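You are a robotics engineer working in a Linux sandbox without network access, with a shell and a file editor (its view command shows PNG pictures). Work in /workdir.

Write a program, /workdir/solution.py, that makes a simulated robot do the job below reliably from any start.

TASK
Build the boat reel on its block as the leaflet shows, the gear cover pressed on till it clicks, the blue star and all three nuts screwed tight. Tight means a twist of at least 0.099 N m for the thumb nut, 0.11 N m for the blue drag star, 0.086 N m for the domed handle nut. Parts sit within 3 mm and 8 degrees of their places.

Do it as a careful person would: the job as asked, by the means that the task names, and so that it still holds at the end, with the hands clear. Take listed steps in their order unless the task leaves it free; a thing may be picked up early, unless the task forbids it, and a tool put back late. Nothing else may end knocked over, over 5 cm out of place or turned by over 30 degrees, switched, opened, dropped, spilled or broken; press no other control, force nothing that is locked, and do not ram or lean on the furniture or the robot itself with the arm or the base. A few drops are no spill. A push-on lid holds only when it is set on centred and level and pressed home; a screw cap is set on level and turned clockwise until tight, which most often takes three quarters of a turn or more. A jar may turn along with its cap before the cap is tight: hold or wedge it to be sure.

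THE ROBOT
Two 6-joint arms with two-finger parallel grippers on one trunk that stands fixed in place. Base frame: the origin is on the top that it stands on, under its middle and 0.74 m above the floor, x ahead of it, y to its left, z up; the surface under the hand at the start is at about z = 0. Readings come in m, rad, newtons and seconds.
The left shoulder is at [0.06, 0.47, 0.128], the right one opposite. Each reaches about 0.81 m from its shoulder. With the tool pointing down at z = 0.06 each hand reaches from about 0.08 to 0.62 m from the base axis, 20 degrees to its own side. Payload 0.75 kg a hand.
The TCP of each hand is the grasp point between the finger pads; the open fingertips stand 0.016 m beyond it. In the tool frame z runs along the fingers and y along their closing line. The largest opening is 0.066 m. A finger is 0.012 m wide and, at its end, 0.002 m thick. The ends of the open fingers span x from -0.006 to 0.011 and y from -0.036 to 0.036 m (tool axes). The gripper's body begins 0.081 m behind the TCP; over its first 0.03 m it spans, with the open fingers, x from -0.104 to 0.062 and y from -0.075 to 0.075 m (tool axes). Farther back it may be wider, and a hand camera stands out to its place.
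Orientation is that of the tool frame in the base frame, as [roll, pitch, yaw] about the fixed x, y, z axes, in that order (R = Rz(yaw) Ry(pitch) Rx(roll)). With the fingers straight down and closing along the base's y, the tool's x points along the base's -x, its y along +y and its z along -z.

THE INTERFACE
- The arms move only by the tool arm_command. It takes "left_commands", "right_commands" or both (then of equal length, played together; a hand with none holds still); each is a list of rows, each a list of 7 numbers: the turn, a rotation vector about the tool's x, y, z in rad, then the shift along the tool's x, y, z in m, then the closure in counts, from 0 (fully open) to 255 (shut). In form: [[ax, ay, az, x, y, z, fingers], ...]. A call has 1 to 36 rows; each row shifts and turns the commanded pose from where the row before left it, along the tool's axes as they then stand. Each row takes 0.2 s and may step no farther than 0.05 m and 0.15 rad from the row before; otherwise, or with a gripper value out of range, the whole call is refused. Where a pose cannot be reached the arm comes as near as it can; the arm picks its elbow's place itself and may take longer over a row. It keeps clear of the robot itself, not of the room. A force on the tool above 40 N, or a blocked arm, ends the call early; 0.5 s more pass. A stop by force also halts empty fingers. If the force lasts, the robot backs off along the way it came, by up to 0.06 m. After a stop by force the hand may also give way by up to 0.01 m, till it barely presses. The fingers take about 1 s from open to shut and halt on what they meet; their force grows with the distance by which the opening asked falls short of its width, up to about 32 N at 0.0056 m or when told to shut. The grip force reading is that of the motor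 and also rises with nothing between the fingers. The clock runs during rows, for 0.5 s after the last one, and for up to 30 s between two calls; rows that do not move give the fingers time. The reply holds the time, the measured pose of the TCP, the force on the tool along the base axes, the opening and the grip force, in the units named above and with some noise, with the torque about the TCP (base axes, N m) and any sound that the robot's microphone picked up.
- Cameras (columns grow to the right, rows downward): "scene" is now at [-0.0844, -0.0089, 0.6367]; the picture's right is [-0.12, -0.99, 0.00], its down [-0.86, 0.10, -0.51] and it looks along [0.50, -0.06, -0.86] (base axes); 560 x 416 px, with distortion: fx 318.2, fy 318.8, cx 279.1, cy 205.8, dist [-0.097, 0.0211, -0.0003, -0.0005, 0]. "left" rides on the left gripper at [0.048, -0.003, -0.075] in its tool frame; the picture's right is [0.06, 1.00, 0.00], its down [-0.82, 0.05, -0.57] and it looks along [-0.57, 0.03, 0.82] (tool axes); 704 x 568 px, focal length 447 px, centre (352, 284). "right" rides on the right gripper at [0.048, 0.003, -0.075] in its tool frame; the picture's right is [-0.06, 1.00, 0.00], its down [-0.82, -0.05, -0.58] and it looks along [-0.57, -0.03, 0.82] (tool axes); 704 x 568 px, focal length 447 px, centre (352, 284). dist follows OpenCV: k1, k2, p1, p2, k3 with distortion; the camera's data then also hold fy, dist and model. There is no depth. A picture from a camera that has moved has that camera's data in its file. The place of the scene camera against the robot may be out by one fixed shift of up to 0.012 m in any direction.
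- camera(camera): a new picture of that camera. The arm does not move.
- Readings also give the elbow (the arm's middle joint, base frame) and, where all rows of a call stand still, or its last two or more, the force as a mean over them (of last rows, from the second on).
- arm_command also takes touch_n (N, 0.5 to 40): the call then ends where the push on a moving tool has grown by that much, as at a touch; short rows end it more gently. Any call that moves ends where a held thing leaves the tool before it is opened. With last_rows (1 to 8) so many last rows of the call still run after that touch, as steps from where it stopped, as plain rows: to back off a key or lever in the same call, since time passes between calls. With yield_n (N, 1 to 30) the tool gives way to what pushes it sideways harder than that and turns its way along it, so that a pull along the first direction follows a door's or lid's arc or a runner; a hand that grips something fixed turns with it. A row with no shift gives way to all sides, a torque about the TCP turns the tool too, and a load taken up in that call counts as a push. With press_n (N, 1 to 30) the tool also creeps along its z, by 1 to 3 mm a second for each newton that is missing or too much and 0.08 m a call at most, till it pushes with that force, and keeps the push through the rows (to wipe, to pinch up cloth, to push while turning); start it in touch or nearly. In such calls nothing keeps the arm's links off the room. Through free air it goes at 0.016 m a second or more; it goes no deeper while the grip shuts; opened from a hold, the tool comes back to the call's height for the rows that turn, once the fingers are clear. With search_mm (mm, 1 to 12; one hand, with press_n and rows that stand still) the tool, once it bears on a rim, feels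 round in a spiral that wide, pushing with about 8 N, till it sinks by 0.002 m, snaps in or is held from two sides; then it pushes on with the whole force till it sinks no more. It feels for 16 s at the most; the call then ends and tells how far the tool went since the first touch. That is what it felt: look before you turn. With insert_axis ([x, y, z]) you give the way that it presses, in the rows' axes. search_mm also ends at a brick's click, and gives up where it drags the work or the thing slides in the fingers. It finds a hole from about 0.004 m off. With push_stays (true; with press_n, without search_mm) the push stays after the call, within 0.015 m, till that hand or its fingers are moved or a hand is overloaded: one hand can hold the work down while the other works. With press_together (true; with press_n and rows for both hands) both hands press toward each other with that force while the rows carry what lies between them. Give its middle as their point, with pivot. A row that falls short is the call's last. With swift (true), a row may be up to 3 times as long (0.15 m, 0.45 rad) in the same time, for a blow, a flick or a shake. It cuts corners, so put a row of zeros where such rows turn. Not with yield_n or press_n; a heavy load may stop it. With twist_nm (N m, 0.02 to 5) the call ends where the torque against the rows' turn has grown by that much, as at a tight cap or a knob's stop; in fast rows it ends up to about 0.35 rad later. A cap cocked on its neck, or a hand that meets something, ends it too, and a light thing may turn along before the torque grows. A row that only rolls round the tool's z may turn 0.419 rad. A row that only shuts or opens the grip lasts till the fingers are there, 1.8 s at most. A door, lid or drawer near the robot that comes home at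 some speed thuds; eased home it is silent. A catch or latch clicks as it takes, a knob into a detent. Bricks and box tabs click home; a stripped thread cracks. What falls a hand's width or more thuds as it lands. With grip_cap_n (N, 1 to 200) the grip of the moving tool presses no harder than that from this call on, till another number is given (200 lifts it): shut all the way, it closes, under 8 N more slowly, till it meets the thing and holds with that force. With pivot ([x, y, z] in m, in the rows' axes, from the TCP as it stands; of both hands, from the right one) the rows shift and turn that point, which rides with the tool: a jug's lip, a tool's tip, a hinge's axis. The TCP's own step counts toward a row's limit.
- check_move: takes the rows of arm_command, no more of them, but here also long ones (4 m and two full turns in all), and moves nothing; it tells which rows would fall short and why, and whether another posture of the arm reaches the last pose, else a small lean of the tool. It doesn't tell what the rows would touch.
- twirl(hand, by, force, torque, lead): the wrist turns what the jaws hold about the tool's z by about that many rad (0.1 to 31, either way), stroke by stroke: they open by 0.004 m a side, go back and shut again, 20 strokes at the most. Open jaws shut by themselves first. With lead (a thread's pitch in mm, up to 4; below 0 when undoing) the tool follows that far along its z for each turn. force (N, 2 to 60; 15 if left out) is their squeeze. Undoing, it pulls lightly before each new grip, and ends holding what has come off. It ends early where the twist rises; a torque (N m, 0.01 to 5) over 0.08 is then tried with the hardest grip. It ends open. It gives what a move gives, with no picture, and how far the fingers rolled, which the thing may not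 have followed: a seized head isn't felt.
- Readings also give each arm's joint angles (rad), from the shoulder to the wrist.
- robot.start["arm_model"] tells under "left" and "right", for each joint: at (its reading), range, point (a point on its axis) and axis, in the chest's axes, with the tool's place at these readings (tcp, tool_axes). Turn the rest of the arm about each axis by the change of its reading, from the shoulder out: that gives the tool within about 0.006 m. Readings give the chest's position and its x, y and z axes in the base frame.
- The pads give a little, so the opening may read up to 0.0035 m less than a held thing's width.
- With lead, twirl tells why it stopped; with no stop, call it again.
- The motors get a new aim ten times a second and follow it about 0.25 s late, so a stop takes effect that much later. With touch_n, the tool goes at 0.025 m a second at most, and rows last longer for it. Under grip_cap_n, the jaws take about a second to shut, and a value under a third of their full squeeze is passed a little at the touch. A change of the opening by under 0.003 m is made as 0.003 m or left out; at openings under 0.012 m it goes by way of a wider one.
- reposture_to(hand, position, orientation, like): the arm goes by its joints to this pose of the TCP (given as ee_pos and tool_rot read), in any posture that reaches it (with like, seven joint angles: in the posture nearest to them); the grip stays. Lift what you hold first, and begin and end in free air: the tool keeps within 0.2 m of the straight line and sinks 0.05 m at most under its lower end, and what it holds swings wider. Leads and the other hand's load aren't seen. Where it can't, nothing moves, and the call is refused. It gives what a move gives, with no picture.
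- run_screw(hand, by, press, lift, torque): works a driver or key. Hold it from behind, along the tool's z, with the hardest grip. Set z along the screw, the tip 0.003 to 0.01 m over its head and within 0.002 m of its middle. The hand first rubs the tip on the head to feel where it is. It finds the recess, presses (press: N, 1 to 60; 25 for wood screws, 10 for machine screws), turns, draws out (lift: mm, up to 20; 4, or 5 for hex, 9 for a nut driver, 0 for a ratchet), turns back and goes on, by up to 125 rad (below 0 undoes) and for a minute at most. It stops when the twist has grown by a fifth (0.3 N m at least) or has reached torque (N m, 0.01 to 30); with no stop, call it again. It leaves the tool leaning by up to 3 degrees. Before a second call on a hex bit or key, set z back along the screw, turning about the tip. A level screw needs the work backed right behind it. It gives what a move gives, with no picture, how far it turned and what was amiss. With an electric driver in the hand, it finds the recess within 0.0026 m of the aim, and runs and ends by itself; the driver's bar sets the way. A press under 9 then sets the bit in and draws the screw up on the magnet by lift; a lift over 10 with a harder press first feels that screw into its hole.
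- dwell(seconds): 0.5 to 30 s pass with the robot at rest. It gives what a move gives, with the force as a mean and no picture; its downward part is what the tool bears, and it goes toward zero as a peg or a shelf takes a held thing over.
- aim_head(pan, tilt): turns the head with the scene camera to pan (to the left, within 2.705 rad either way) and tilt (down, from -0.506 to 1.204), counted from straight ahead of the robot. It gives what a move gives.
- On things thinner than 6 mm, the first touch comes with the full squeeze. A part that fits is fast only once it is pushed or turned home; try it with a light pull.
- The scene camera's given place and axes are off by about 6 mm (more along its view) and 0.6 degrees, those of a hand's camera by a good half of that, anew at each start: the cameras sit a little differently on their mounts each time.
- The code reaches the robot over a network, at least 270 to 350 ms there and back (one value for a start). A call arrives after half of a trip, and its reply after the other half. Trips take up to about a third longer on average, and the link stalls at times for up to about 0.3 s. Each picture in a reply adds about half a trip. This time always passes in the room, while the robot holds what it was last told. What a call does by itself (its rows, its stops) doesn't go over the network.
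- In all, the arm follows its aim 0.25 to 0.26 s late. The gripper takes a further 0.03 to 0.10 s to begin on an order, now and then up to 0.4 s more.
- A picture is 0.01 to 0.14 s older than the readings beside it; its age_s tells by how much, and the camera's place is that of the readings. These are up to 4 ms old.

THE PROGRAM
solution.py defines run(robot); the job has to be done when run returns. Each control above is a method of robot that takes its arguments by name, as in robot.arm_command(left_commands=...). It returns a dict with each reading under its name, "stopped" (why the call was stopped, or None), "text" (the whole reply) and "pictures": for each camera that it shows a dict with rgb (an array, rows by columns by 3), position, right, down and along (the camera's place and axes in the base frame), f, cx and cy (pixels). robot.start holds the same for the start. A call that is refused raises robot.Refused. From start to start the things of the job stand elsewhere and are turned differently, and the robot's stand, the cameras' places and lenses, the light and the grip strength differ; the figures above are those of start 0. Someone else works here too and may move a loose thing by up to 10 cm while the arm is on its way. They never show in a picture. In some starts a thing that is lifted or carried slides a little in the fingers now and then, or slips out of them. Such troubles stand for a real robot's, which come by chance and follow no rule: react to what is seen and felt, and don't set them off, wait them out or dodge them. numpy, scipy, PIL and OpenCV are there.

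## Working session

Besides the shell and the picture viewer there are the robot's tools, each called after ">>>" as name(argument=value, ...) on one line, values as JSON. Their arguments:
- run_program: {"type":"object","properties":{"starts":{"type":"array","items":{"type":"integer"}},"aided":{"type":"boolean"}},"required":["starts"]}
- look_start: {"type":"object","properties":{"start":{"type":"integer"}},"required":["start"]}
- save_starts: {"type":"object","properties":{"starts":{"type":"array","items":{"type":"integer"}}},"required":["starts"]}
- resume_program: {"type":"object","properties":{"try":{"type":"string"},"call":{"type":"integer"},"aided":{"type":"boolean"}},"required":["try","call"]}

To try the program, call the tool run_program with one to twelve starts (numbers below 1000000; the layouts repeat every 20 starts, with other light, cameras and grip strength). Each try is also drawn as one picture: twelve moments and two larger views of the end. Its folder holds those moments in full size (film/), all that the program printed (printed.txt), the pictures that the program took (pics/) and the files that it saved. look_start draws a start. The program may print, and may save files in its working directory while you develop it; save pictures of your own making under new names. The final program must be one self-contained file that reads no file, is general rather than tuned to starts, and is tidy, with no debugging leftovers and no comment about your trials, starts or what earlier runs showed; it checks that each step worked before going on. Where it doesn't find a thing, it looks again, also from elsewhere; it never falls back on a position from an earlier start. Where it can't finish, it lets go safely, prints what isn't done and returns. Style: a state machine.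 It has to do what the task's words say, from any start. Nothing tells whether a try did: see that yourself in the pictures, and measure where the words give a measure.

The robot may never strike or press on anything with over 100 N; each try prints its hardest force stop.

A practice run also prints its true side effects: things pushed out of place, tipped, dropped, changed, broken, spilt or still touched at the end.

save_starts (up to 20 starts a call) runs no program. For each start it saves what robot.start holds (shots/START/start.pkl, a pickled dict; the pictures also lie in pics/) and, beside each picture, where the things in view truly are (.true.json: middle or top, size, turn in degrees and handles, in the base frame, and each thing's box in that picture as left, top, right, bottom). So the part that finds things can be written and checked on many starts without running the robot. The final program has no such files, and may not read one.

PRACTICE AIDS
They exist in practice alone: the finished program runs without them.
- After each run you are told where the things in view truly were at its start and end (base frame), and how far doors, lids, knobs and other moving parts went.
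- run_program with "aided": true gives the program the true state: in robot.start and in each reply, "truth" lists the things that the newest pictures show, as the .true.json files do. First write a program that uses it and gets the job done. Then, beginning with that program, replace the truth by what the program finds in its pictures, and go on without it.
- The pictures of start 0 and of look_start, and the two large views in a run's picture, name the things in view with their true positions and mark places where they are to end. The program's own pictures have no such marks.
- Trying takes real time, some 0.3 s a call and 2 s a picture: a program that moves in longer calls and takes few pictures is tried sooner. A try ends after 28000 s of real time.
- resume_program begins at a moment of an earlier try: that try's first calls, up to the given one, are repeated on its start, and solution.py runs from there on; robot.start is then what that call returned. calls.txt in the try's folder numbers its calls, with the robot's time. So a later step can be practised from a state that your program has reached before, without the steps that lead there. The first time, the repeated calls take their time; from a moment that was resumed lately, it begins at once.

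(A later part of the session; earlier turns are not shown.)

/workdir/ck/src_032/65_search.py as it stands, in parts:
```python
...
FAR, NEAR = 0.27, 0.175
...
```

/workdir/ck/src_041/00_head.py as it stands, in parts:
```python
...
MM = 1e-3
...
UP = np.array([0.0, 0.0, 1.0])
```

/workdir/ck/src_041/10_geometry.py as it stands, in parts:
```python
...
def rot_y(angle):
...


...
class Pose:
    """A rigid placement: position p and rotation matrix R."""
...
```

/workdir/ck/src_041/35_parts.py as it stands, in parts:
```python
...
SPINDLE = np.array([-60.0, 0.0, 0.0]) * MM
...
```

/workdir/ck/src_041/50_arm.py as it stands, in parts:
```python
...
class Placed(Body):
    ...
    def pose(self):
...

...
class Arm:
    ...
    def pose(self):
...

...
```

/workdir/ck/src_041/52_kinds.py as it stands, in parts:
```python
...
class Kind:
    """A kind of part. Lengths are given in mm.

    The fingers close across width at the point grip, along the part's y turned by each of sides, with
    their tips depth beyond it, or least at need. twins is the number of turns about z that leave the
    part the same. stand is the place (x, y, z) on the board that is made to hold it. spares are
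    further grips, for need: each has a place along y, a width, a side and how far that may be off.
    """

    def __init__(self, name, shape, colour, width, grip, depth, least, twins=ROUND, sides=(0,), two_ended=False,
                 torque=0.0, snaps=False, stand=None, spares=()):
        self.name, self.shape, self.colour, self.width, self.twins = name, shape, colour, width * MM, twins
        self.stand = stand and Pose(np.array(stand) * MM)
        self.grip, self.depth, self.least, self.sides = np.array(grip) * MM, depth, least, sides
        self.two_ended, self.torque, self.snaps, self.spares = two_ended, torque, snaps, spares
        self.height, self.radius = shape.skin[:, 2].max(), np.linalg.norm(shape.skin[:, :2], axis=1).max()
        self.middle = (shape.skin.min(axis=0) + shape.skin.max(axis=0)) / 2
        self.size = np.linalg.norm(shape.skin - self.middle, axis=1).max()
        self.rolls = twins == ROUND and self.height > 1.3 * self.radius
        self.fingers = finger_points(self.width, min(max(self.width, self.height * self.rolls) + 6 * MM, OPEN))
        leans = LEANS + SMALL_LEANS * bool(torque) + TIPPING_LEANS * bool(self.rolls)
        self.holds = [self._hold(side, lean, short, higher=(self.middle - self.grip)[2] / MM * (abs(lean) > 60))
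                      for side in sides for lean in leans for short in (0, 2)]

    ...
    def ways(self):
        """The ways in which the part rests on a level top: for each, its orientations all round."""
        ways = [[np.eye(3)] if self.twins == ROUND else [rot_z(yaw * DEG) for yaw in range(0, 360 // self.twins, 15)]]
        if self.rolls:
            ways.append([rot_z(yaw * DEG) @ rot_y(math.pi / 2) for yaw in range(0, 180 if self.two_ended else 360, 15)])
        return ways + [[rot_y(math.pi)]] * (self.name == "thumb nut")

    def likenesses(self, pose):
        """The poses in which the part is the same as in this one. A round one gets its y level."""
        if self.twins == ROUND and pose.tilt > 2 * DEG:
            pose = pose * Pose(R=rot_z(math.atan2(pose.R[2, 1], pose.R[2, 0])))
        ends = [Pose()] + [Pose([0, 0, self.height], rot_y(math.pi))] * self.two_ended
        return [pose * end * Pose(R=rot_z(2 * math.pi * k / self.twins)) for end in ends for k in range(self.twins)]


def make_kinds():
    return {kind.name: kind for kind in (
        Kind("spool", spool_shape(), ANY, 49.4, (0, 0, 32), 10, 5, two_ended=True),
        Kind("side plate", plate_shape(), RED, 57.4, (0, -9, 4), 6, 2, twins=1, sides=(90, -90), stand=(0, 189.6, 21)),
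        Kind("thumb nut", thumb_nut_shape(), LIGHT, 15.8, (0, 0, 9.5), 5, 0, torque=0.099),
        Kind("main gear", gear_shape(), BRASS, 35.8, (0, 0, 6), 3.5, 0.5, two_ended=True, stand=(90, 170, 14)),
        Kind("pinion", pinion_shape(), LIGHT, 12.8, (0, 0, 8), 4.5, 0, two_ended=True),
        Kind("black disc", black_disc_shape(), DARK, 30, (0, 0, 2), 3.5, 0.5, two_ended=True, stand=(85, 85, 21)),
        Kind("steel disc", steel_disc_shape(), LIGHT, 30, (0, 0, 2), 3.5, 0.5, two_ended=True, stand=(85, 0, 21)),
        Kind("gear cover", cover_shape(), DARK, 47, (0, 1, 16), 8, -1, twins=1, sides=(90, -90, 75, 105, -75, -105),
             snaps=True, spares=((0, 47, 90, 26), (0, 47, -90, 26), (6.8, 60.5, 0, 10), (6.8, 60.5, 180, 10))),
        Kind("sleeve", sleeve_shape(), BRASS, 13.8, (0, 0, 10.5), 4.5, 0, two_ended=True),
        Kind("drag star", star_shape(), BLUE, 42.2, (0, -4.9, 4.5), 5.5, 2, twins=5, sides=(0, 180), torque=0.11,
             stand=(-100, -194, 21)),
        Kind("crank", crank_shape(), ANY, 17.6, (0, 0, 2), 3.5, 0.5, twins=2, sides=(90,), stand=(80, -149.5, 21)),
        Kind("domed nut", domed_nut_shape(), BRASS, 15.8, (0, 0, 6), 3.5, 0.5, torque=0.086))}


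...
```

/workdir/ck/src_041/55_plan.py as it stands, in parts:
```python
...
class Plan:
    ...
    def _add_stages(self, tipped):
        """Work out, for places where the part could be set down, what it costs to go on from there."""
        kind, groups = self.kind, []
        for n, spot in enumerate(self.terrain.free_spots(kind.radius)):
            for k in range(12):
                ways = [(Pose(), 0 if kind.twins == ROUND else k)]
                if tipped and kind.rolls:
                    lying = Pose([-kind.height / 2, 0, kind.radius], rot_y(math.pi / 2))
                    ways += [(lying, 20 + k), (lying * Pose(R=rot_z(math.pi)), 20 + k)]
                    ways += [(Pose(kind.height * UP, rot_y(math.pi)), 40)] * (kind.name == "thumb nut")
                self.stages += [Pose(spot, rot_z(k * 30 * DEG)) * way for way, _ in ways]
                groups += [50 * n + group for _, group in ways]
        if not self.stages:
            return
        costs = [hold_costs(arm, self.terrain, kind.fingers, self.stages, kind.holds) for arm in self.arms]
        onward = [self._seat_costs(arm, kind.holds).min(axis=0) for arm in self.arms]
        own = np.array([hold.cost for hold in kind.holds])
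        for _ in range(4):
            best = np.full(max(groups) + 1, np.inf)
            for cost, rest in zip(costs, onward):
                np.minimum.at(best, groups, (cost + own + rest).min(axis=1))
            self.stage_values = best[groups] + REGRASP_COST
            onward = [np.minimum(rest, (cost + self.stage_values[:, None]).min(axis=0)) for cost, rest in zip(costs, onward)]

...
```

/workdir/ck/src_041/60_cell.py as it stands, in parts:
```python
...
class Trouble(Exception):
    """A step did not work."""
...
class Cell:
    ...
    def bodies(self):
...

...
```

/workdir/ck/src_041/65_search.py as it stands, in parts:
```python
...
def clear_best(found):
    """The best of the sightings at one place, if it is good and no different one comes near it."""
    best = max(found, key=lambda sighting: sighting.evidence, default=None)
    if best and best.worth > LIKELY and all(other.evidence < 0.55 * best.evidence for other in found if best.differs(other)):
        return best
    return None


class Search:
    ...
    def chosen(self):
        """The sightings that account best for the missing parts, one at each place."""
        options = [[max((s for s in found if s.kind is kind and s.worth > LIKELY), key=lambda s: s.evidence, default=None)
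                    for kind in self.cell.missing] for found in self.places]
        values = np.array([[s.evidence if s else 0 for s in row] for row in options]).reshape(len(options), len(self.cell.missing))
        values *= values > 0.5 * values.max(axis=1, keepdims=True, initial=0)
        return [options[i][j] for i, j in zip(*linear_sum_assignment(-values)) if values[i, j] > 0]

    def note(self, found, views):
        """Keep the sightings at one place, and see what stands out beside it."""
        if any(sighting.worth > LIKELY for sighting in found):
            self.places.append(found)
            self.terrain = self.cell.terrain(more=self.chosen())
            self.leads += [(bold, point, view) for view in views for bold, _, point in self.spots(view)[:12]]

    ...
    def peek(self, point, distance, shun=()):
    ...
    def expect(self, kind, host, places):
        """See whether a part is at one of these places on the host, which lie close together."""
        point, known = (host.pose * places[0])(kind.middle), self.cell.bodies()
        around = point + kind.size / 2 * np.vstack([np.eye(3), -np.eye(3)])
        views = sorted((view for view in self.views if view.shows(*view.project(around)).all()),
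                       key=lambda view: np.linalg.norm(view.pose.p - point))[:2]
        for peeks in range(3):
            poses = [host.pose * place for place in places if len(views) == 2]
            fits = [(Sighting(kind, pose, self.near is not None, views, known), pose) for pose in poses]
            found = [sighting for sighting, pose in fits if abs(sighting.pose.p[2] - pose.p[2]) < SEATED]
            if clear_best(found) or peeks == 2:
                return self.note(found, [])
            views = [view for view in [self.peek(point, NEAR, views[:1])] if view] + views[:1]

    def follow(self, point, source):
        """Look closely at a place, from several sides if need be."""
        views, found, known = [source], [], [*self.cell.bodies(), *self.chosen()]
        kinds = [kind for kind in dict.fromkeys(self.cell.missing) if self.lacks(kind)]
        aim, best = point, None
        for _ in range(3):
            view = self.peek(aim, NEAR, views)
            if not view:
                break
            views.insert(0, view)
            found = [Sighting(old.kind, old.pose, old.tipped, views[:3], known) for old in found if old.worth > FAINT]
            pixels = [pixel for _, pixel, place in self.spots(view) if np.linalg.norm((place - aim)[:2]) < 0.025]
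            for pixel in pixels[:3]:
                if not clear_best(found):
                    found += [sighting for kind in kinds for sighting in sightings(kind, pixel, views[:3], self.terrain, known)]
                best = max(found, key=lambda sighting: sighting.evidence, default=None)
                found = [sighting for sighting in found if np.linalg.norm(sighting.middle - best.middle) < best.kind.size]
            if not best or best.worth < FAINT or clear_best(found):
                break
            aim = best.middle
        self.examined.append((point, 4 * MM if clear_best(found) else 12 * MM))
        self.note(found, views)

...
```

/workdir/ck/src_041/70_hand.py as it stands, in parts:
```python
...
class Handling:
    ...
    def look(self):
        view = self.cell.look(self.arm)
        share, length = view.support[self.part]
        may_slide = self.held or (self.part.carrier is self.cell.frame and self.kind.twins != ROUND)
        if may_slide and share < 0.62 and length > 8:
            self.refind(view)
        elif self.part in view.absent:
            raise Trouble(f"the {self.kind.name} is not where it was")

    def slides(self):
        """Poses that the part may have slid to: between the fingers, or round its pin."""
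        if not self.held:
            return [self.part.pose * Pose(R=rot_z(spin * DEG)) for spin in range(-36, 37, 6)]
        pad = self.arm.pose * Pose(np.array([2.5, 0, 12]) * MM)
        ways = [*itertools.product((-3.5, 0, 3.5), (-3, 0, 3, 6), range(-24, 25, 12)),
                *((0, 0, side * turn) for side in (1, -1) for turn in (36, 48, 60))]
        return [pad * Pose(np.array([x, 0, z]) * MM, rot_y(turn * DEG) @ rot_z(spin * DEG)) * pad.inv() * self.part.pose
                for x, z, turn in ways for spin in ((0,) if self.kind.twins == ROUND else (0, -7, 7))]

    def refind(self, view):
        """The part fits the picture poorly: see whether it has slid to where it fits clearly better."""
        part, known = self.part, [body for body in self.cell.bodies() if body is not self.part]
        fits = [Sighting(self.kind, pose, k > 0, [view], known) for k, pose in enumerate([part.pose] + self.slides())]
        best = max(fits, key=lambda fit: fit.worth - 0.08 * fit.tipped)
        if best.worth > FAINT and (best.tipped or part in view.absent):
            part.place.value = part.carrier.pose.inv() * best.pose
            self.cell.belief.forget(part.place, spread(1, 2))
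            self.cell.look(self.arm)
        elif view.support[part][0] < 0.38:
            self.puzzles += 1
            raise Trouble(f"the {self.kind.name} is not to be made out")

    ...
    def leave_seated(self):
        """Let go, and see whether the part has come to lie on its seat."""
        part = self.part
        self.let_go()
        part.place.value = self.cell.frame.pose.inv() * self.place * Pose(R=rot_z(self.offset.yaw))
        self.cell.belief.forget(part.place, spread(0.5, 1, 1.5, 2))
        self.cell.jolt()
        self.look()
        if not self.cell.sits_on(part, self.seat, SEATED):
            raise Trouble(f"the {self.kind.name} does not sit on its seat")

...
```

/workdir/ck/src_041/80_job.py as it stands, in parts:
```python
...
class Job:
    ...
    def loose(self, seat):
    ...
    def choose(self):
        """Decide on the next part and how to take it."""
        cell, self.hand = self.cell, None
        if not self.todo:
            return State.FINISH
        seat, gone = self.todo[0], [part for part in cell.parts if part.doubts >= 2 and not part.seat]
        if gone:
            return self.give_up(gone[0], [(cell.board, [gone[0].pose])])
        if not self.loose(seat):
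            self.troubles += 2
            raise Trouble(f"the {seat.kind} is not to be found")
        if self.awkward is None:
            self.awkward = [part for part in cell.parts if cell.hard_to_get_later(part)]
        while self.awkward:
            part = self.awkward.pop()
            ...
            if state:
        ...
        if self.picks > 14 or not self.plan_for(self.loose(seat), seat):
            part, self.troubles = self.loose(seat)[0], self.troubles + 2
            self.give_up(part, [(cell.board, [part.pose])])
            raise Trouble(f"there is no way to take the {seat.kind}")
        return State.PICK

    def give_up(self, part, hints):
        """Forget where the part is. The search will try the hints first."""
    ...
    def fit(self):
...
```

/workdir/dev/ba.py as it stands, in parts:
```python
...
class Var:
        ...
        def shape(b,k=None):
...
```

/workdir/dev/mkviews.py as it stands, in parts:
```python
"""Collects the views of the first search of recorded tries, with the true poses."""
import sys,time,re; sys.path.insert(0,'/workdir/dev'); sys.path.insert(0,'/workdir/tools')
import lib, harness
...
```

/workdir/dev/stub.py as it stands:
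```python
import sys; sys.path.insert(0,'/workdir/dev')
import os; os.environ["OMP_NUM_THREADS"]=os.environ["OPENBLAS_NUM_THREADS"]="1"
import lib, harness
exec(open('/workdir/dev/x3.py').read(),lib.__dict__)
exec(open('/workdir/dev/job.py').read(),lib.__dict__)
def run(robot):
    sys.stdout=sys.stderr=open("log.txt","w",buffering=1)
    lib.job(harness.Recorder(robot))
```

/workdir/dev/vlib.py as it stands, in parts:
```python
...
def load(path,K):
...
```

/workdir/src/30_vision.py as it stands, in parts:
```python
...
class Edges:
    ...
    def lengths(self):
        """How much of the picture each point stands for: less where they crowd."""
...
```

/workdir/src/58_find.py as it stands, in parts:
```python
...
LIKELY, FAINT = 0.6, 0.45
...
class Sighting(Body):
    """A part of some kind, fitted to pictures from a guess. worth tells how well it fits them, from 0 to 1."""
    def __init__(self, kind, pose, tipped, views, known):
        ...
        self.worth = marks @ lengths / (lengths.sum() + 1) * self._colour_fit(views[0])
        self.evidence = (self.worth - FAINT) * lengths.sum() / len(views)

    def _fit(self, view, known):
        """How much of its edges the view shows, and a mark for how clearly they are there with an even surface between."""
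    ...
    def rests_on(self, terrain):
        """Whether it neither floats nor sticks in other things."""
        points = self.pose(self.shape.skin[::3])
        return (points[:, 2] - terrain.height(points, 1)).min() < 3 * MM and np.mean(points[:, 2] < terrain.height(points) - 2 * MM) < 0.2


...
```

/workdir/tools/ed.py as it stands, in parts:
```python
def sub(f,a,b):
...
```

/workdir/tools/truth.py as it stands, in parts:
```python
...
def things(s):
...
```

```bash
cd /workdir; cat > /tmp/e1.py <<'EOF'
import sys; sys.path.insert(0,'/workdir/tools')
from ed import sub
sub('58_find.py','''        self.evidence = (self.worth - FAINT) * lengths.sum() / len(views)
''','''        self.evidence = (self.worth - FAINT) * lengths.sum() / len(views)
        self.likely = self.worth > LIKELY and self.evidence > 1.2
''')
sub('58_find.py','''        """Whether it neither floats nor sticks in other things."""
        points = self.pose(self.shape.skin[::3])
''','''        """Whether it neither floats, nor sticks in other things, nor perches on the frame's narrow fittings."""
        points = self.pose(self.shape.skin[::3])
        if np.linalg.norm((self.middle - SPINDLE)[:2]) < 0.05 and 32 * MM < points[:, 2].min() < 80 * MM and self.kind.rolls:
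            return False
''')
sub('65_search.py','if best and best.worth > LIKELY and all(','if best and best.likely and all(')
sub('65_search.py','s.kind is kind and s.worth > LIKELY)','s.kind is kind and s.likely)')
sub('65_search.py','if any(sighting.worth > LIKELY for sighting in found):','if any(sighting.likely for sighting in found):')
sub('65_search.py','''        for _ in range(3):
            view = self.peek(aim, NEAR, views)''','''        for peeks in range(3):
            view = self.peek(aim, NEAR, views)''')
sub('65_search.py','''            if not best or best.worth < FAINT or clear_best(found):
                break
            aim = best.middle
''','''            promising = best and best.worth > FAINT
            if clear_best(found) or not (promising or (pixels and peeks == 0)):
                break
            aim = best.middle if promising else aim
''')
sub('80_job.py','''            part, self.troubles = self.loose(seat)[0], self.troubles + 2
            self.give_up(part, [(cell.board, [part.pose])])
''','''            self.troubles += 2
            self.give_up(self.loose(seat)[0], [])
''')
sub('52_kinds.py','''    further grips, for need: each has a place along y, a width, a side and how far that may be off.
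''','''    further grips, for need: each has a place along y, a width, a side and how far that may be off.
    A two_ended part is the same when turned end for end; one that is not may still stand on_head.
''')
sub('52_kinds.py','''                 torque=0.0, snaps=False, stand=None, spares=()):''','''                 on_head=False, torque=0.0, snaps=False, stand=None, spares=()):''')
sub('52_kinds.py','''        self.two_ended, self.torque, self.snaps, self.spares = two_ended, torque, snaps, spares
''','''        self.two_ended, self.on_head, self.torque, self.snaps, self.spares = two_ended, on_head, torque, snaps, spares
''')
sub('52_kinds.py','''        self.middle = (shape.skin.min''','''        self.flip = Pose(self.height * UP, rot_y(math.pi))
        self.middle = (shape.skin.min''')
sub('52_kinds.py','''[[rot_y(math.pi)]] * (self.name == "thumb nut")''','''[[self.flip.R]] * self.on_head''')
sub('52_kinds.py','''[Pose([0, 0, self.height], rot_y(math.pi))] * self.two_ended''','''[self.flip] * self.two_ended''')
sub('52_kinds.py','''(0, 0, 9.5), 5, 0, torque=0.099)''','''(0, 0, 9.5), 5, 0, on_head=True, torque=0.099)''')
sub('55_plan.py','''[(Pose(kind.height * UP, rot_y(math.pi)), 40)] * (kind.name == "thumb nut")''','''[(kind.flip, 40)] * kind.on_head''')
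sub('70_hand.py','''            self.refind(view)
        elif self.part in view.absent:
''','''            self.refind(view)
        elif self.kind.on_head and not self.part.carrier and share < 0.7 and length > 8 and self.is_reversed(view):
            self.rest = self.part.pose * self.kind.flip
            raise Trouble(f"the {self.kind.name} lies the other way round")
        elif self.part in view.absent:
''')
sub('70_hand.py','''    def slides(self):''','''    def fits(self, view, poses, tipped):
        """The part fitted to the picture from each of the poses. All but the first may be tipped."""
        known = [body for body in self.cell.bodies() if body is not self.part]
        return [Sighting(self.kind, pose, tipped and k > 0, [view], known) for k, pose in enumerate(poses)]

    def is_reversed(self, view):
        """Whether the part fits the picture clearly better when turned end for end."""
        believed, other = self.fits(view, [self.part.pose, self.part.pose * self.kind.flip], False)
        return other.likely and other.worth > believed.worth + 0.08

    def slides(self):''')
sub('70_hand.py','''        part, known = self.part, [body for body in self.cell.bodies() if body is not self.part]
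        fits = [Sighting(self.kind, pose, k > 0, [view], known) for k, pose in enumerate([part.pose] + self.slides())]
        best = max(fits, key=lambda fit: fit.worth - 0.08 * fit.tipped)
''','''        part = self.part
        best = max(self.fits(view, [part.pose] + self.slides(), True), key=lambda fit: fit.worth - 0.08 * fit.tipped)
''')
EOF
python /tmp/e1.py; grep -n "thumb nut" src/*.py; cat dev/lib.py | head -30; cat dev/job_full.py; python - <<'EOF'
import pickle,numpy as np
R=sum((pickle.load(open(f'/workdir/ck/v5_{k}.pkl','rb')) for k in (0,1)),[])
A=np.array([x[3] for x in R]) # n,6,5: true worth, true ev, wrong worth, wrong ev, support
det=(A[:,3:,4]<0.7)&(A[:,3:,0]>0.6)&(A[:,3:,0]>A[:,3:,2]+0.08)
print('detected',det.any(axis=1).mean(),len(A))
false=(A[:,:3,4]<0.7)&(A[:,:3,2]>0.6)&(A[:,:3,2]>A[:,:3,0]+0.08)
print('false',false.any(axis=1).sum())
EOF
```

```text
src/52_kinds.py:117:        Kind("thumb nut", thumb_nut_shape(), LIGHT, 15.8, (0, 0, 9.5), 5, 0, on_head=True, torque=0.099),
src/52_kinds.py:150:    Seat("thumb nut", "frame", 21.9, 23.7, 92.5, [102.3], 6),
src/52_kinds.py:151:    Seat("thumb nut", "frame", -21.9, 23.7, 92.5, [102.3], 6),
"""Loads the parts of the program into one namespace for offline work."""
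import glob,os,json,pickle,sys
for _f in sorted(glob.glob('/workdir/src/*.py')): exec(compile(open(_f).read(),_f,'exec'))
from PIL import Image
np.set_printoptions(precision=2,suppress=True,linewidth=220,legacy="1.25")
def loadpic(png):
    d=json.load(open(png[:-4]+'.json')); d['rgb']=np.array(Image.open(png).convert('RGB')); return d
def draw(view,edges,scale=2,crop=None,spread=1.0):
    im=np.clip(view.rgb,0,255).astype(np.uint8).copy(); im[~view.free]//=2
    x0,y0,x1,y1=crop or (0,0,view.width,view.height)
    im=cv2.resize(im[y0:y1,x0:x1],None,fx=scale,fy=scale,interpolation=cv2.INTER_CUBIC)
    for e in edges:
        if not len(e.points): continue
        m,w,world,_=e.match(view.pose,e.body.pose,spread)
        px=view.project(world)[0]
        for p,ww in zip(px,w/np.maximum(e.weights,1e-6)):
            c=((p-[x0,y0]+0.5)*scale-0.5)*16
            cv2.circle(im,(int(c[0]),int(c[1])),16,(0,255,0) if ww>0.5 else (255,0,255),-1,cv2.LINE_AA,4)
    return im
def tile(ims,cols,out='/workdir/pics/m.png'):
    h=max(i.shape[0] for i in ims);w=max(i.shape[1] for i in ims)
    W=np.zeros((h*((len(ims)+cols-1)//cols),w*cols,3),np.uint8)
    for k,i in enumerate(ims): W[k//cols*h:k//cols*h+i.shape[0],k%cols*w:k%cols*w+i.shape[1]]=i
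    Image.fromarray(W).save(out)
def label(im,t): cv2.putText(im,str(t),(3,14),cv2.FONT_HERSHEY_SIMPLEX,0.5,(255,255,0),1,cv2.LINE_AA); return im
def ortho(view,pose,x0,x1,y0,y1,z,s=6,grid=10,gamma=0.7):
    """Top view in a part's axes (mm): picture right = -y, up = +x."""
    Y,X=np.meshgrid(np.arange(y1,y0,-1/s),np.arange(x1,x0,-1/s))
    P=pose(np.stack([X,Y,np.full_like(X,z)],-1)*MM)
    im=view.sample(view.project(P)[0]); im=(255*(np.clip(im,0,255)/255)**gamma).astype(np.uint8).copy()
def job(robot):
    try: run(robot)
    except Exception:
        import traceback; traceback.print_exc()
detected 0.967479674796748 123
false 0
```

```bash
cd /workdir; cp dev/job_search.py dev/job.py 2>/dev/null; cat dev/job.py; cp dev/stub.py solution.py
```

```text
def job(robot):
    def choose(j): return State.END
    Job.choose=choose
    try: run(robot)
    except Exception:
        import traceback; traceback.print_exc()
```

>>> run_program(starts=[128,123,124,108,103,104,48,31], aided=true)

```text
start 128: the program ran to its end; ended at 255 s after 81 calls; force stops 0; side effects: none; picture: runs/043_start128/film.png
truly, at the start (base frame, m): spool with yellow line middle [0.045, -0.122, 0.02], turned 92.0 degrees; side plate middle [0.24, 0.228, 0.053], turned -90.0 degrees; steel pinion middle [0.255, 0.15, 0.021], turned -90.0 degrees; brass main gear middle [0.33, 0.22, 0.019], turned -90.0 degrees; black drag disc middle [0.325, 0.135, 0.023], turned -90.0 degrees; steel drag disc middle [0.325, 0.05, 0.023], turned -90.0 degrees; brass spacer sleeve middle [0.114, -0.195, 0.022], turned 121.0 degrees; crank handle middle [0.32, -0.1, 0.034], turned -90.0 degrees; thumb nut middle [0.366, 0.102, 0.022], turned -37.0 degrees; thumb nut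 middle [0.059, 0.273, 0.008], turned 66.0 degrees; black gear cover middle [0.374, -0.131, 0.025], turned -85.0 degrees; blue drag star middle [0.14, -0.146, 0.026], turned -90.0 degrees; domed handle nut middle [0.248, -0.115, 0.021], turned -156.0 degrees; boat reel leaflet middle [0.52, 0.047, 0.133], turned -89.0 degrees; boat reel board middle [0.24, 0.05, 0.013], turned -90.0 degrees; boat reel frame middle [0.18, 0.042, 0.061], turned -90.0 degrees
truly, at the end (base frame, m): spool with yellow line middle [0.045, -0.122, 0.02], turned 92.0 degrees; side plate middle [0.24, 0.228, 0.053], turned -90.0 degrees; steel pinion middle [0.255, 0.15, 0.021], turned -90.0 degrees; brass main gear middle [0.33, 0.22, 0.019], turned -90.0 degrees; black drag disc middle [0.325, 0.135, 0.023], turned -90.0 degrees; steel drag disc middle [0.325, 0.05, 0.023], turned -90.0 degrees; brass spacer sleeve middle [0.114, -0.195, 0.022], turned 121.0 degrees; crank handle middle [0.32, -0.1, 0.034], turned -90.0 degrees; thumb nut middle [0.366, 0.102, 0.022], turned -37.0 degrees; thumb nut middle [0.059, 0.273, 0.008], turned 66.0 degrees; black gear cover middle [0.374, -0.131, 0.025], turned -85.0 degrees; blue drag star middle [0.14, -0.146, 0.026], turned -90.0 degrees; domed handle nut middle [0.248, -0.115, 0.021], turned -156.0 degrees; boat reel frame middle [0.18, 0.042, 0.061], turned -90.0 degrees; boat reel board middle [0.24, 0.05, 0.013], turned -90.0 degrees

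start 123: the program ran to its end; ended at 259 s after 80 calls; force stops 0; side effects: none; picture: runs/043_start123/film.png
truly, at the start (base frame, m): spool with yellow line middle [0.141, 0.334, 0.02], turned 88.0 degrees; side plate middle [0.24, 0.178, 0.053], turned -90.0 degrees; steel pinion middle [0.3, 0.049, 0.021], turned 58.0 degrees; brass main gear middle [0.33, 0.17, 0.019], turned -90.0 degrees; black drag disc middle [0.325, 0.085, 0.023], turned -90.0 degrees; steel drag disc middle [0.325, 0.0, 0.023], turned -90.0 degrees; brass spacer sleeve middle [0.169, 0.085, 0.022], turned 119.0 degrees; crank handle middle [0.32, -0.15, 0.034], turned -90.0 degrees; thumb nut middle [0.072, -0.122, 0.008], turned -120.0 degrees; thumb nut middle [0.12, 0.303, 0.008], turned -149.0 degrees; black gear cover middle [0.263, -0.303, 0.018], turned 103.0 degrees; blue drag star middle [0.14, -0.196, 0.026], turned -90.0 degrees; domed handle nut middle [0.093, -0.078, 0.021], turned -177.0 degrees; boat reel leaflet middle [0.518, -0.056, 0.133], turned -93.0 degrees
truly, at the end (base frame, m): spool with yellow line middle [0.141, 0.334, 0.02], turned 88.0 degrees; side plate middle [0.24, 0.178, 0.053], turned -90.0 degrees; steel pinion middle [0.3, 0.049, 0.021], turned 58.0 degrees; brass main gear middle [0.33, 0.17, 0.019], turned -90.0 degrees; black drag disc middle [0.325, 0.085, 0.023], turned -90.0 degrees; steel drag disc middle [0.325, 0.0, 0.023], turned -90.0 degrees; brass spacer sleeve middle [0.169, 0.085, 0.022], turned 119.0 degrees; crank handle middle [0.32, -0.15, 0.034], turned -90.0 degrees; thumb nut middle [0.072, -0.122, 0.008], turned -120.0 degrees; thumb nut middle [0.12, 0.303, 0.008], turned -149.0 degrees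; black gear cover middle [0.263, -0.303, 0.018], turned 103.0 degrees; blue drag star middle [0.14, -0.196, 0.026], turned -90.0 degrees; domed handle nut middle [0.093, -0.078, 0.021], turned -177.0 degrees; boat reel frame middle [0.18, -0.008, 0.061], turned -90.0 degrees; boat reel board middle [0.24, 0.0, 0.013], turned -90.0 degrees; boat reel leaflet middle [0.518, -0.056, 0.133], turned -93.0 degrees

start 124: the program ran to its end; ended at 257 s after 77 calls; force stops 0; side effects: none; picture: runs/043_start124/film.png
truly, at the start (base frame, m): spool with yellow line middle [0.062, 0.232, 0.02], turned 111.0 degrees; side plate middle [0.24, 0.178, 0.053], turned -90.0 degrees; brass main gear middle [0.33, 0.17, 0.019], turned -90.0 degrees; black drag disc middle [0.325, 0.085, 0.023], turned -90.0 degrees; steel drag disc middle [0.325, 0.0, 0.023], turned -90.0 degrees; brass spacer sleeve middle [0.095, 0.15, 0.022], turned -58.0 degrees; crank handle middle [0.32, -0.15, 0.034], turned -90.0 degrees; thumb nut middle [0.21, 0.321, 0.008], turned 101.0 degrees; thumb nut middle [0.423, 0.04, 0.008], turned 64.0 degrees; black gear cover middle [0.171, -0.283, 0.022], turned 62.0 degrees; blue drag star middle [0.14, -0.196, 0.026], turned -90.0 degrees; domed handle nut middle [0.091, -0.026, 0.021], turned -139.0 degrees
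truly, at the end (base frame, m): spool with yellow line middle [0.062, 0.232, 0.02], turned 111.0 degrees; side plate middle [0.24, 0.178, 0.053], turned -90.0 degrees; steel pinion middle [0.362, 0.102, 0.021], turned 124.0 degrees; brass main gear middle [0.33, 0.17, 0.019], turned -90.0 degrees; black drag disc middle [0.325, 0.085, 0.023], turned -90.0 degrees; steel drag disc middle [0.325, 0.0, 0.023], turned -90.0 degrees; brass spacer sleeve middle [0.095, 0.15, 0.022], turned -58.0 degrees; crank handle middle [0.32, -0.15, 0.034], turned -90.0 degrees; thumb nut middle [0.21, 0.321, 0.008], turned 101.0 degrees; thumb nut middle [0.423, 0.04, 0.008], turned 64.0 degrees; black gear cover middle [0.171, -0.283, 0.022], turned 62.0 degrees; blue drag star middle [0.14, -0.196, 0.026], turned -90.0 degrees; domed handle nut middle [0.091, -0.026, 0.021], turned -139.0 degrees; boat reel frame middle [0.18, -0.008, 0.061], turned -90.0 degrees; boat reel board middle [0.24, 0.0, 0.013], turned -90.0 degrees

start 108: the program ran to its end; ended at 218 s after 71 calls; force stops 0; side effects: none; picture: runs/043_start108/film.png
truly, at the start (base frame, m): spool with yellow line middle [0.045, -0.122, 0.02], turned 92.0 degrees; side plate middle [0.24, 0.228, 0.053], turned -90.0 degrees; steel pinion middle [0.255, 0.15, 0.021], turned -90.0 degrees; brass main gear middle [0.33, 0.22, 0.019], turned -90.0 degrees; black drag disc middle [0.325, 0.135, 0.023], turned -90.0 degrees; steel drag disc middle [0.325, 0.05, 0.023], turned -90.0 degrees; brass spacer sleeve middle [0.114, -0.195, 0.022], turned 121.0 degrees; crank handle middle [0.32, -0.1, 0.034], turned -90.0 degrees; thumb nut middle [0.366, 0.102, 0.022], turned -37.0 degrees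; thumb nut middle [0.059, 0.273, 0.008], turned 66.0 degrees; black gear cover middle [0.374, -0.131, 0.025], turned -85.0 degrees; blue drag star middle [0.14, -0.146, 0.026], turned -90.0 degrees; domed handle nut middle [0.248, -0.115, 0.021], turned -156.0 degrees; boat reel leaflet middle [0.52, 0.047, 0.133], turned -89.0 degrees; boat reel board middle [0.24, 0.05, 0.013], turned -90.0 degrees; boat reel frame middle [0.18, 0.042, 0.061], turned -90.0 degrees
truly, at the end (base frame, m): spool with yellow line middle [0.045, -0.122, 0.02], turned 92.0 degrees; side plate middle [0.24, 0.228, 0.053], turned -90.0 degrees; steel pinion middle [0.255, 0.15, 0.021], turned -90.0 degrees; brass main gear middle [0.33, 0.22, 0.019], turned -90.0 degrees; black drag disc middle [0.325, 0.135, 0.023], turned -90.0 degrees; steel drag disc middle [0.325, 0.05, 0.023], turned -90.0 degrees; brass spacer sleeve middle [0.114, -0.195, 0.022], turned 121.0 degrees; crank handle middle [0.32, -0.1, 0.034], turned -90.0 degrees; thumb nut middle [0.366, 0.102, 0.022], turned -37.0 degrees; thumb nut middle [0.059, 0.273, 0.008], turned 66.0 degrees; black gear cover middle [0.374, -0.131, 0.025], turned -85.0 degrees; blue drag star middle [0.14, -0.146, 0.026], turned -90.0 degrees; domed handle nut middle [0.248, -0.115, 0.021], turned -156.0 degrees; boat reel frame middle [0.18, 0.042, 0.061], turned -90.0 degrees; boat reel board middle [0.24, 0.05, 0.013], turned -90.0 degrees

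start 103: the program ran to its end; ended at 269 s after 83 calls; force stops 0; side effects: none; picture: runs/043_start103/film.png
truly, at the start (base frame, m): spool with yellow line middle [0.141, 0.334, 0.02], turned 88.0 degrees; side plate middle [0.24, 0.178, 0.053], turned -90.0 degrees; steel pinion middle [0.3, 0.049, 0.021], turned 58.0 degrees; brass main gear middle [0.33, 0.17, 0.019], turned -90.0 degrees; black drag disc middle [0.325, 0.085, 0.023], turned -90.0 degrees; steel drag disc middle [0.325, 0.0, 0.023], turned -90.0 degrees; brass spacer sleeve middle [0.169, 0.085, 0.022], turned 119.0 degrees; crank handle middle [0.32, -0.15, 0.034], turned -90.0 degrees; thumb nut middle [0.072, -0.122, 0.008], turned -120.0 degrees; thumb nut middle [0.12, 0.303, 0.008], turned -149.0 degrees; black gear cover middle [0.263, -0.303, 0.018], turned 103.0 degrees; blue drag star middle [0.14, -0.196, 0.026], turned -90.0 degrees; domed handle nut middle [0.093, -0.078, 0.021], turned -177.0 degrees; boat reel leaflet middle [0.518, -0.056, 0.133], turned -93.0 degrees
truly, at the end (base frame, m): spool with yellow line middle [0.141, 0.334, 0.02], turned 88.0 degrees; side plate middle [0.24, 0.178, 0.053], turned -90.0 degrees; steel pinion middle [0.3, 0.049, 0.021], turned 58.0 degrees; brass main gear middle [0.33, 0.17, 0.019], turned -90.0 degrees; black drag disc middle [0.325, 0.085, 0.023], turned -90.0 degrees; steel drag disc middle [0.325, 0.0, 0.023], turned -90.0 degrees; brass spacer sleeve middle [0.169, 0.085, 0.022], turned 119.0 degrees; crank handle middle [0.32, -0.15, 0.034], turned -90.0 degrees; thumb nut middle [0.072, -0.122, 0.008], turned -120.0 degrees; thumb nut middle [0.12, 0.303, 0.008], turned -149.0 degrees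; black gear cover middle [0.263, -0.303, 0.018], turned 103.0 degrees; blue drag star middle [0.14, -0.196, 0.026], turned -90.0 degrees; domed handle nut middle [0.093, -0.078, 0.021], turned -177.0 degrees; boat reel frame middle [0.18, -0.008, 0.061], turned -90.0 degrees; boat reel board middle [0.24, 0.0, 0.013], turned -90.0 degrees

start 104: the program ran to its end; ended at 252 s after 75 calls; force stops 0; side effects: none; picture: runs/043_start104/film.png
truly, at the start (base frame, m): spool with yellow line middle [0.062, 0.232, 0.02], turned 111.0 degrees; side plate middle [0.24, 0.178, 0.053], turned -90.0 degrees; steel pinion middle [0.362, 0.102, 0.021], turned 124.0 degrees; brass main gear middle [0.33, 0.17, 0.019], turned -90.0 degrees; black drag disc middle [0.325, 0.085, 0.023], turned -90.0 degrees; steel drag disc middle [0.325, 0.0, 0.023], turned -90.0 degrees; brass spacer sleeve middle [0.095, 0.15, 0.022], turned -58.0 degrees; crank handle middle [0.32, -0.15, 0.034], turned -90.0 degrees; thumb nut middle [0.21, 0.321, 0.008], turned 101.0 degrees; thumb nut middle [0.423, 0.04, 0.008], turned 64.0 degrees; black gear cover middle [0.171, -0.283, 0.022], turned 62.0 degrees; blue drag star middle [0.14, -0.196, 0.026], turned -90.0 degrees; domed handle nut middle [0.091, -0.026, 0.021], turned -139.0 degrees
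truly, at the end (base frame, m): spool with yellow line middle [0.062, 0.232, 0.02], turned 111.0 degrees; side plate middle [0.24, 0.178, 0.053], turned -90.0 degrees; brass main gear middle [0.33, 0.17, 0.019], turned -90.0 degrees; black drag disc middle [0.325, 0.085, 0.023], turned -90.0 degrees; steel drag disc middle [0.325, 0.0, 0.023], turned -90.0 degrees; brass spacer sleeve middle [0.095, 0.15, 0.022], turned -58.0 degrees; crank handle middle [0.32, -0.15, 0.034], turned -90.0 degrees; thumb nut middle [0.21, 0.321, 0.008], turned 101.0 degrees; thumb nut middle [0.423, 0.04, 0.008], turned 64.0 degrees; black gear cover middle [0.171, -0.283, 0.022], turned 62.0 degrees; blue drag star middle [0.14, -0.196, 0.026], turned -90.0 degrees; domed handle nut middle [0.091, -0.026, 0.021], turned -139.0 degrees; boat reel frame middle [0.18, -0.008, 0.061], turned -90.0 degrees; boat reel board middle [0.24, 0.0, 0.013], turned -90.0 degrees

start 48: the program ran to its end; ended at 1461 s after 406 calls; force stops 0; side effects: none; picture: runs/043_start48/film.png
truly, at the start (base frame, m): spool with yellow line middle [0.045, -0.122, 0.02], turned 92.0 degrees; side plate middle [0.24, 0.228, 0.053], turned -90.0 degrees; steel pinion middle [0.255, 0.15, 0.021], turned -90.0 degrees; brass main gear middle [0.33, 0.22, 0.019], turned -90.0 degrees; black drag disc middle [0.325, 0.135, 0.023], turned -90.0 degrees; steel drag disc middle [0.325, 0.05, 0.023], turned -90.0 degrees; brass spacer sleeve middle [0.114, -0.195, 0.022], turned 120.0 degrees; crank handle middle [0.32, -0.1, 0.034], turned -90.0 degrees; thumb nut middle [0.366, 0.102, 0.022], turned -37.0 degrees; thumb nut middle [0.059, 0.273, 0.008], turned 66.0 degrees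; black gear cover middle [0.374, -0.132, 0.025], turned -85.0 degrees; blue drag star middle [0.14, -0.146, 0.026], turned -90.0 degrees; domed handle nut middle [0.248, -0.115, 0.021], turned -156.0 degrees; boat reel frame middle [0.18, 0.042, 0.061], turned -90.0 degrees; boat reel leaflet middle [0.52, 0.047, 0.133], turned -89.0 degrees; boat reel board middle [0.24, 0.05, 0.013], turned -90.0 degrees
truly, at the end (base frame, m): spool with yellow line middle [0.006, -0.168, 0.02], turned 92.0 degrees; side plate middle [0.24, 0.228, 0.053], turned -90.0 degrees; steel pinion middle [0.255, 0.15, 0.021], turned -90.0 degrees; brass main gear middle [0.33, 0.22, 0.019], turned -90.0 degrees; black drag disc middle [0.325, 0.135, 0.023], turned -90.0 degrees; steel drag disc middle [0.325, 0.05, 0.023], turned -90.0 degrees; brass spacer sleeve middle [0.114, -0.195, 0.022], turned 120.0 degrees; crank handle middle [0.32, -0.1, 0.034], turned -90.0 degrees; thumb nut middle [0.366, 0.102, 0.022], turned -37.0 degrees; thumb nut middle [0.059, 0.273, 0.008], turned 66.0 degrees; black gear cover middle [0.374, -0.132, 0.025], turned -85.0 degrees; blue drag star middle [0.14, -0.146, 0.026], turned -90.0 degrees; domed handle nut middle [0.248, -0.115, 0.021], turned -156.0 degrees; boat reel frame middle [0.18, 0.042, 0.061], turned -90.0 degrees; boat reel board middle [0.24, 0.05, 0.013], turned -90.0 degrees; boat reel leaflet middle [0.52, 0.047, 0.133], turned -89.0 degrees

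start 31: the program ran to its end; ended at 239 s after 77 calls; force stops 0; side effects: none; picture: runs/043_start31/film.png
truly, at the start (base frame, m): spool with yellow line middle [0.133, 0.336, 0.02], turned 53.0 degrees; side plate middle [0.24, 0.178, 0.053], turned -90.0 degrees; steel pinion middle [0.271, -0.048, 0.021], turned -103.0 degrees; brass main gear middle [0.33, 0.17, 0.019], turned -90.0 degrees; black drag disc middle [0.325, 0.085, 0.023], turned -90.0 degrees; steel drag disc middle [0.325, 0.0, 0.023], turned -90.0 degrees; brass spacer sleeve middle [0.053, -0.142, 0.008], turned -76.0 degrees; crank handle middle [0.32, -0.15, 0.034], turned -90.0 degrees; thumb nut middle [0.171, 0.264, 0.022], turned -13.0 degrees; thumb nut middle [0.236, 0.264, 0.022], turned 97.0 degrees; black gear cover middle [0.166, -0.342, 0.011], turned 174.0 degrees; blue drag star middle [0.14, -0.196, 0.026], turned -90.0 degrees; domed handle nut middle [0.193, -0.111, 0.021], turned -99.0 degrees; boat reel frame middle [0.18, -0.008, 0.061], turned -90.0 degrees; boat reel board middle [0.24, 0.0, 0.013], turned -90.0 degrees; boat reel leaflet middle [0.527, 0.044, 0.133], turned -89.0 degrees
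truly, at the end (base frame, m): spool with yellow line middle [0.133, 0.336, 0.02], turned 53.0 degrees; side plate middle [0.24, 0.178, 0.053], turned -90.0 degrees; steel pinion middle [0.271, -0.048, 0.021], turned -103.0 degrees; brass main gear middle [0.33, 0.17, 0.019], turned -90.0 degrees; black drag disc middle [0.325, 0.085, 0.023], turned -90.0 degrees; steel drag disc middle [0.325, 0.0, 0.023], turned -90.0 degrees; brass spacer sleeve middle [0.053, -0.142, 0.008], turned -76.0 degrees; crank handle middle [0.32, -0.15, 0.034], turned -90.0 degrees; thumb nut middle [0.171, 0.264, 0.022], turned -13.0 degrees; thumb nut middle [0.236, 0.264, 0.022], turned 97.0 degrees; black gear cover middle [0.166, -0.342, 0.011], turned 174.0 degrees; blue drag star middle [0.14, -0.196, 0.026], turned -90.0 degrees; domed handle nut middle [0.193, -0.111, 0.021], turned -99.0 degrees; boat reel frame middle [0.18, -0.008, 0.061], turned -90.0 degrees; boat reel board middle [0.24, 0.0, 0.013], turned -90.0 degrees
```

```bash
cd /workdir; for d in runs/043_*; do echo == $d; grep -E "CMP|missing|Trace|Error" $d/log.txt; done; grep -v "^    look" runs/043_start48/log.txt | cut -c1-200 | head -120
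```

```text
== runs/043_start103
  missing []
  CMP OFF thumb nut [-120.  303.    8.] [-0.   0.  -0.2] 179 10313
  CMP OFF black gear cover [  23. -303.   18.] [-1.1 -0.1 -0.4] 14 802
== runs/043_start104
  missing []
  CMP OFF thumb nut [-30. 321.   8.] [ 213.9 -281.3    0.3] 180 0
  CMP OFF thumb nut [183.  40.   8.] [ 0.9 -0.3  0.3] 180 10313
  CMP OFF black gear cover [ -69. -283.   22.] [-0.1 -1.3 -1.1] 24 1432
== runs/043_start108
  missing []
  CMP OFF thumb nut [-181.  223.    8.] [ 0.7 -0.3 -0.5] 180 10313
== runs/043_start123
  missing []
  CMP OFF thumb nut [-120.  303.    8.] [-0.4 -0.2 -0.6] 0 10313
  CMP OFF black gear cover [  23. -303.   18.] [ 0.9  0.3 -0.6] 15 802
== runs/043_start124
  missing []
  CMP OFF thumb nut [183.  40.   8.] [ 0.1  1.7 -0.2] 179 10313
  CMP OFF black gear cover [ -69. -283.   22.] [-0.3 -1.2 -1.1] 24 1432
== runs/043_start128
  missing []
  CMP OFF thumb nut [-181.  223.    8.] [ 0.8  0.1 -0.8] 0 10313
== runs/043_start31
  missing []
== runs/043_start48
  missing ['spool']
  CMP MISSING spool with yellow line [-234. -218.   20.] 0
  CMP OFF thumb nut [-181.  223.    8.] [ 0.6 -0.4 -0.8] 180 10313
SET_UP spool t=0 call 0 cpu 1 real 0
SEARCH spool t=107 call 43 cpu 8 real 134
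  note t=123 look 11: expect side plate@[  0. 179.  53.] t0 w0.89 e40.5 | 
  note t=123 look 11: expect main gear@[ 90. 170.  19.] t0 w0.84 e6.3 | 
  note t=123 look 11: expect black disc@[85. 85. 23.] t0 w0.82 e14.1 | 
  note t=123 look 11: expect steel disc@[85. -0. 23.] t0 w0.96 e14.7 | 
  note t=137 look 12: expect drag star@[-100. -197.   25.] t0 w0.87 e25.9 | 
  note t=142 look 13: expect crank@[  80. -150.   33.] t1 w0.72 e17.6 | 
  note t=145 look 14: follow domed nut@[   8. -165.   20.] t0 w0.75 e5.2 | domed nut@[   8. -162.   21.] t90 w0.57 e2.0 | 
  note t=153 look 15: follow sleeve@[-126. -245.   22.] t0 w0.84 e14.6 | sleeve@[-127. -245.   20.] t90 w0.44 e-0.4 | 
  note t=153 look 15: follow [-208. -167.   14.]
  note t=164 look 16: follow [-164. -170.   14.]
  note t=164 look 16: follow [-247. -227.   14.]
  note t=167 look 17: follow [-187. -147.   14.]
  note t=182 look 18: follow pinion@[ 15. 100.  20.] t0 w0.77 e5.3 | pinion@[ 17. 103.  20.] t90 w0.50 e0.5 | 
  note t=190 look 19: follow thumb nut@[126.  52.  21.] t0 w0.79 e8.7 | thumb nut@[124.  52.  21.] t90 w0.45 e0.0 | 
  note t=197 look 20: follow gear cover@[ 134. -179.   27.] t2 w0.94 e30.2 | spool@[ 133. -180.   34.] t1 w0.28 e-7.8 | 
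  note t=221 look 21: follow [-185. -193.   14.]
  note t=251 look 25: follow thumb nut@[-180.  223.    7.] t180 w0.78 e12.9 | thumb nut@[-181.  223.    7.] t0 w0.69 e7.2 | 
  note t=266 look 27: follow [184. 205.  14.]
  note t=349 look 36: follow [-250. -199.   14.]
  note t=349 look 36: follow [-217. -200.   14.]
  note t=442 look 44: follow thumb nut@[ 190. -206.   13.] t90 w0.25 e-5.4 | 
  note t=616 look 61: follow [-229. -188.   14.]
  note t=757 look 74: follow [   3. -162.   27.]
  note t=770 look 76: follow [-126. -243.   29.]
  note t=770 look 76: follow [-259. -225.   14.]
  note t=786 look 78: follow spool@[-48. -35.  50.] t90 w0.21 e-13.4 | 
  note t=800 look 80: follow spool@[-92. -30. 107.] t91 w0.22 e-11.8 | spool@[-89. -46. 106.] t90 w0.09 e-19.0 | 
  note t=815 look 82: follow spool@[-64.  82.  48.] t0 w0.14 e-9.8 | 
  note t=830 look 84: follow spool@[-99. -28. 107.] t86 w0.30 e-9.4 | spool@[-92. -25. 104.] t1 w0.29 e-10.5 | 
  note t=856 look 86: follow [-60.   2.  35.]
  note t=868 look 88: follow spool@[-34.  46.  52.] t104 w0.24 e-12.0 | spool@[-39.  52.  49.] t104 w0.17 e-14.1 | 
  note t=886 look 90: follow spool@[-29.  51.  49.] t98 w0.10 e-17.9 | 
  note t=894 look 91: follow [-89. 113.  21.]
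  note t=912 look 93: follow spool@[-35. -46.  92.] t83 w0.19 e-12.6 | 
  note t=928 look 95: follow spool@[-17. -14.  53.] t90 w0.14 e-19.2 | 
  note t=944 look 97: follow [-89.  21.  65.]
  note t=960 look 99: follow [-85.  64.  21.]
  note t=974 look 101: follow spool@[-67.  55.  74.] t121 w0.19 e-13.1 | spool@[-83.  43.  53.] t90 w0.19 e-14.8 | 
  note t=986 look 103: follow [-74.  24.  35.]
  note t=1018 look 105: follow spool@[-127.   79.   52.] t90 w0.09 e-18.7 | 
  note t=1044 look 107: follow spool@[-67.  -9.  56.] t90 w0.25 e-8.7 | 
  note t=1064 look 109: follow spool@[-27. -22. 109.] t90 w0.39 e-2.1 | spool@[-36. -21. 104.] t1 w0.18 e-16.9 | 
  note t=1073 look 110: follow [-56.  70.  21.]
  note t=1084 look 112: follow spool@[-87.  61.  43.] t125 w0.23 e-11.3 | spool@[-83.  56.  44.] t36 w0.16 e-18.6 | 
  note t=1090 look 113: follow [-55.  94.  21.]
  note t=1101 look 115: follow spool@[ 21. 154.  48.] t91 w0.17 e-12.6 | spool@[ 20. 154.  46.] t0 w0.15 e-13.5 | 
  note t=1105 look 116: follow [ 2. 31. 21.]
  note t=1116 look 118: follow [ -9. -14.  21.]
  note t=1122 look 119: follow [ 7. -0. 21.]
  note t=1135 look 121: follow spool@[-16.  45.  44.] t90 w0.12 e-21.2 | spool@[-11.  45.  48.] t0 w0.12 e-26.6 | 
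  note t=1148 look 123: follow [-66.  41.  28.]
  note t=1153 look 124: follow [-79.  45.  28.]
  note t=1166 look 126: follow [-9.  4. 21.]
  note t=1178 look 128: follow [ 69. 148.  26.]
    FIND_FRAME 0.47/55 [0. 0. 0. 0. 0. 0.]
  note t=1192 look 130: follow [-7. 82. 21.]
  note t=1199 look 131: follow [-70.  53.  28.]
  note t=1204 look 132: follow [-110.    5.   21.]
  note t=1208 look 133: follow [-143.   30.   21.]
  note t=1212 look 134: follow [-133.    6.   21.]
  note t=1216 look 135: follow [-115.  -38.   21.]
  note t=1228 look 137: follow spool@[-117.  -21.   53.] t89 w0.00 e-20.9 | 
  note t=1246 look 139: follow spool@[-17.  28.  53.] t101 w0.14 e-21.0 | 
  note t=1252 look 140: follow [-37.  98.  21.]
  note t=1259 look 141: follow [-92.  98.  21.]
  note t=1271 look 143: follow [-54.  41.  28.]
  note t=1285 look 145: follow [-17.  18.  33.]
  note t=1291 look 146: follow [16. 36. 21.]
  note t=1302 look 148: follow spool@[-48.  53.  52.] t111 w0.15 e-13.3 | spool@[-46.  51.  48.] t12 w0.17 e-16.5 | 
  note t=1308 look 149: follow [-69. 113.  21.]
  note t=1312 look 150: follow [-110.  100.   21.]
  note t=1324 look 152: follow [-133.   48.   21.]
  note t=1330 look 153: follow [-86.  86.  21.]
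  note t=1340 look 155: follow [-72.  68.  21.]
  note t=1357 look 157: follow spool@[-83.  27. 125.] t90 w0.22 e-6.2 | spool@[-95.  24. 124.] t94 w0.18 e-10.2 | 
  note t=1378 look 159: follow [-48.  -1.  35.]
  note t=1384 look 160: follow [  5. -42.  21.]
  note t=1405 look 162: follow spool@[-65.  82.  49.] t0 w0.17 e-13.8 | 
  note t=1419 look 164: follow spool@[-31. -42.  96.] t38 w0.19 e-15.0 | spool@[-16. -34. 106.] t102 w0.17 e-15.3 | 
  note t=1436 look 166: follow [  68. -107.   37.]
  note t=1449 look 168: follow [-10. -46.  21.]
  note t=1459 look 169: follow [-45. -71.  21.]
  missing ['spool']
  CMP MISSING spool with yellow line [-234. -218.   20.] 0
  CMP OFF thumb nut [-181.  223.    8.] [ 0.6 -0.4 -0.8] 180 10313
Not done: spool, side plate, thumb nut, thumb nut, main gear, pinion, black disc, steel disc, gear cover, sleeve, drag star, crank, domed nut
```

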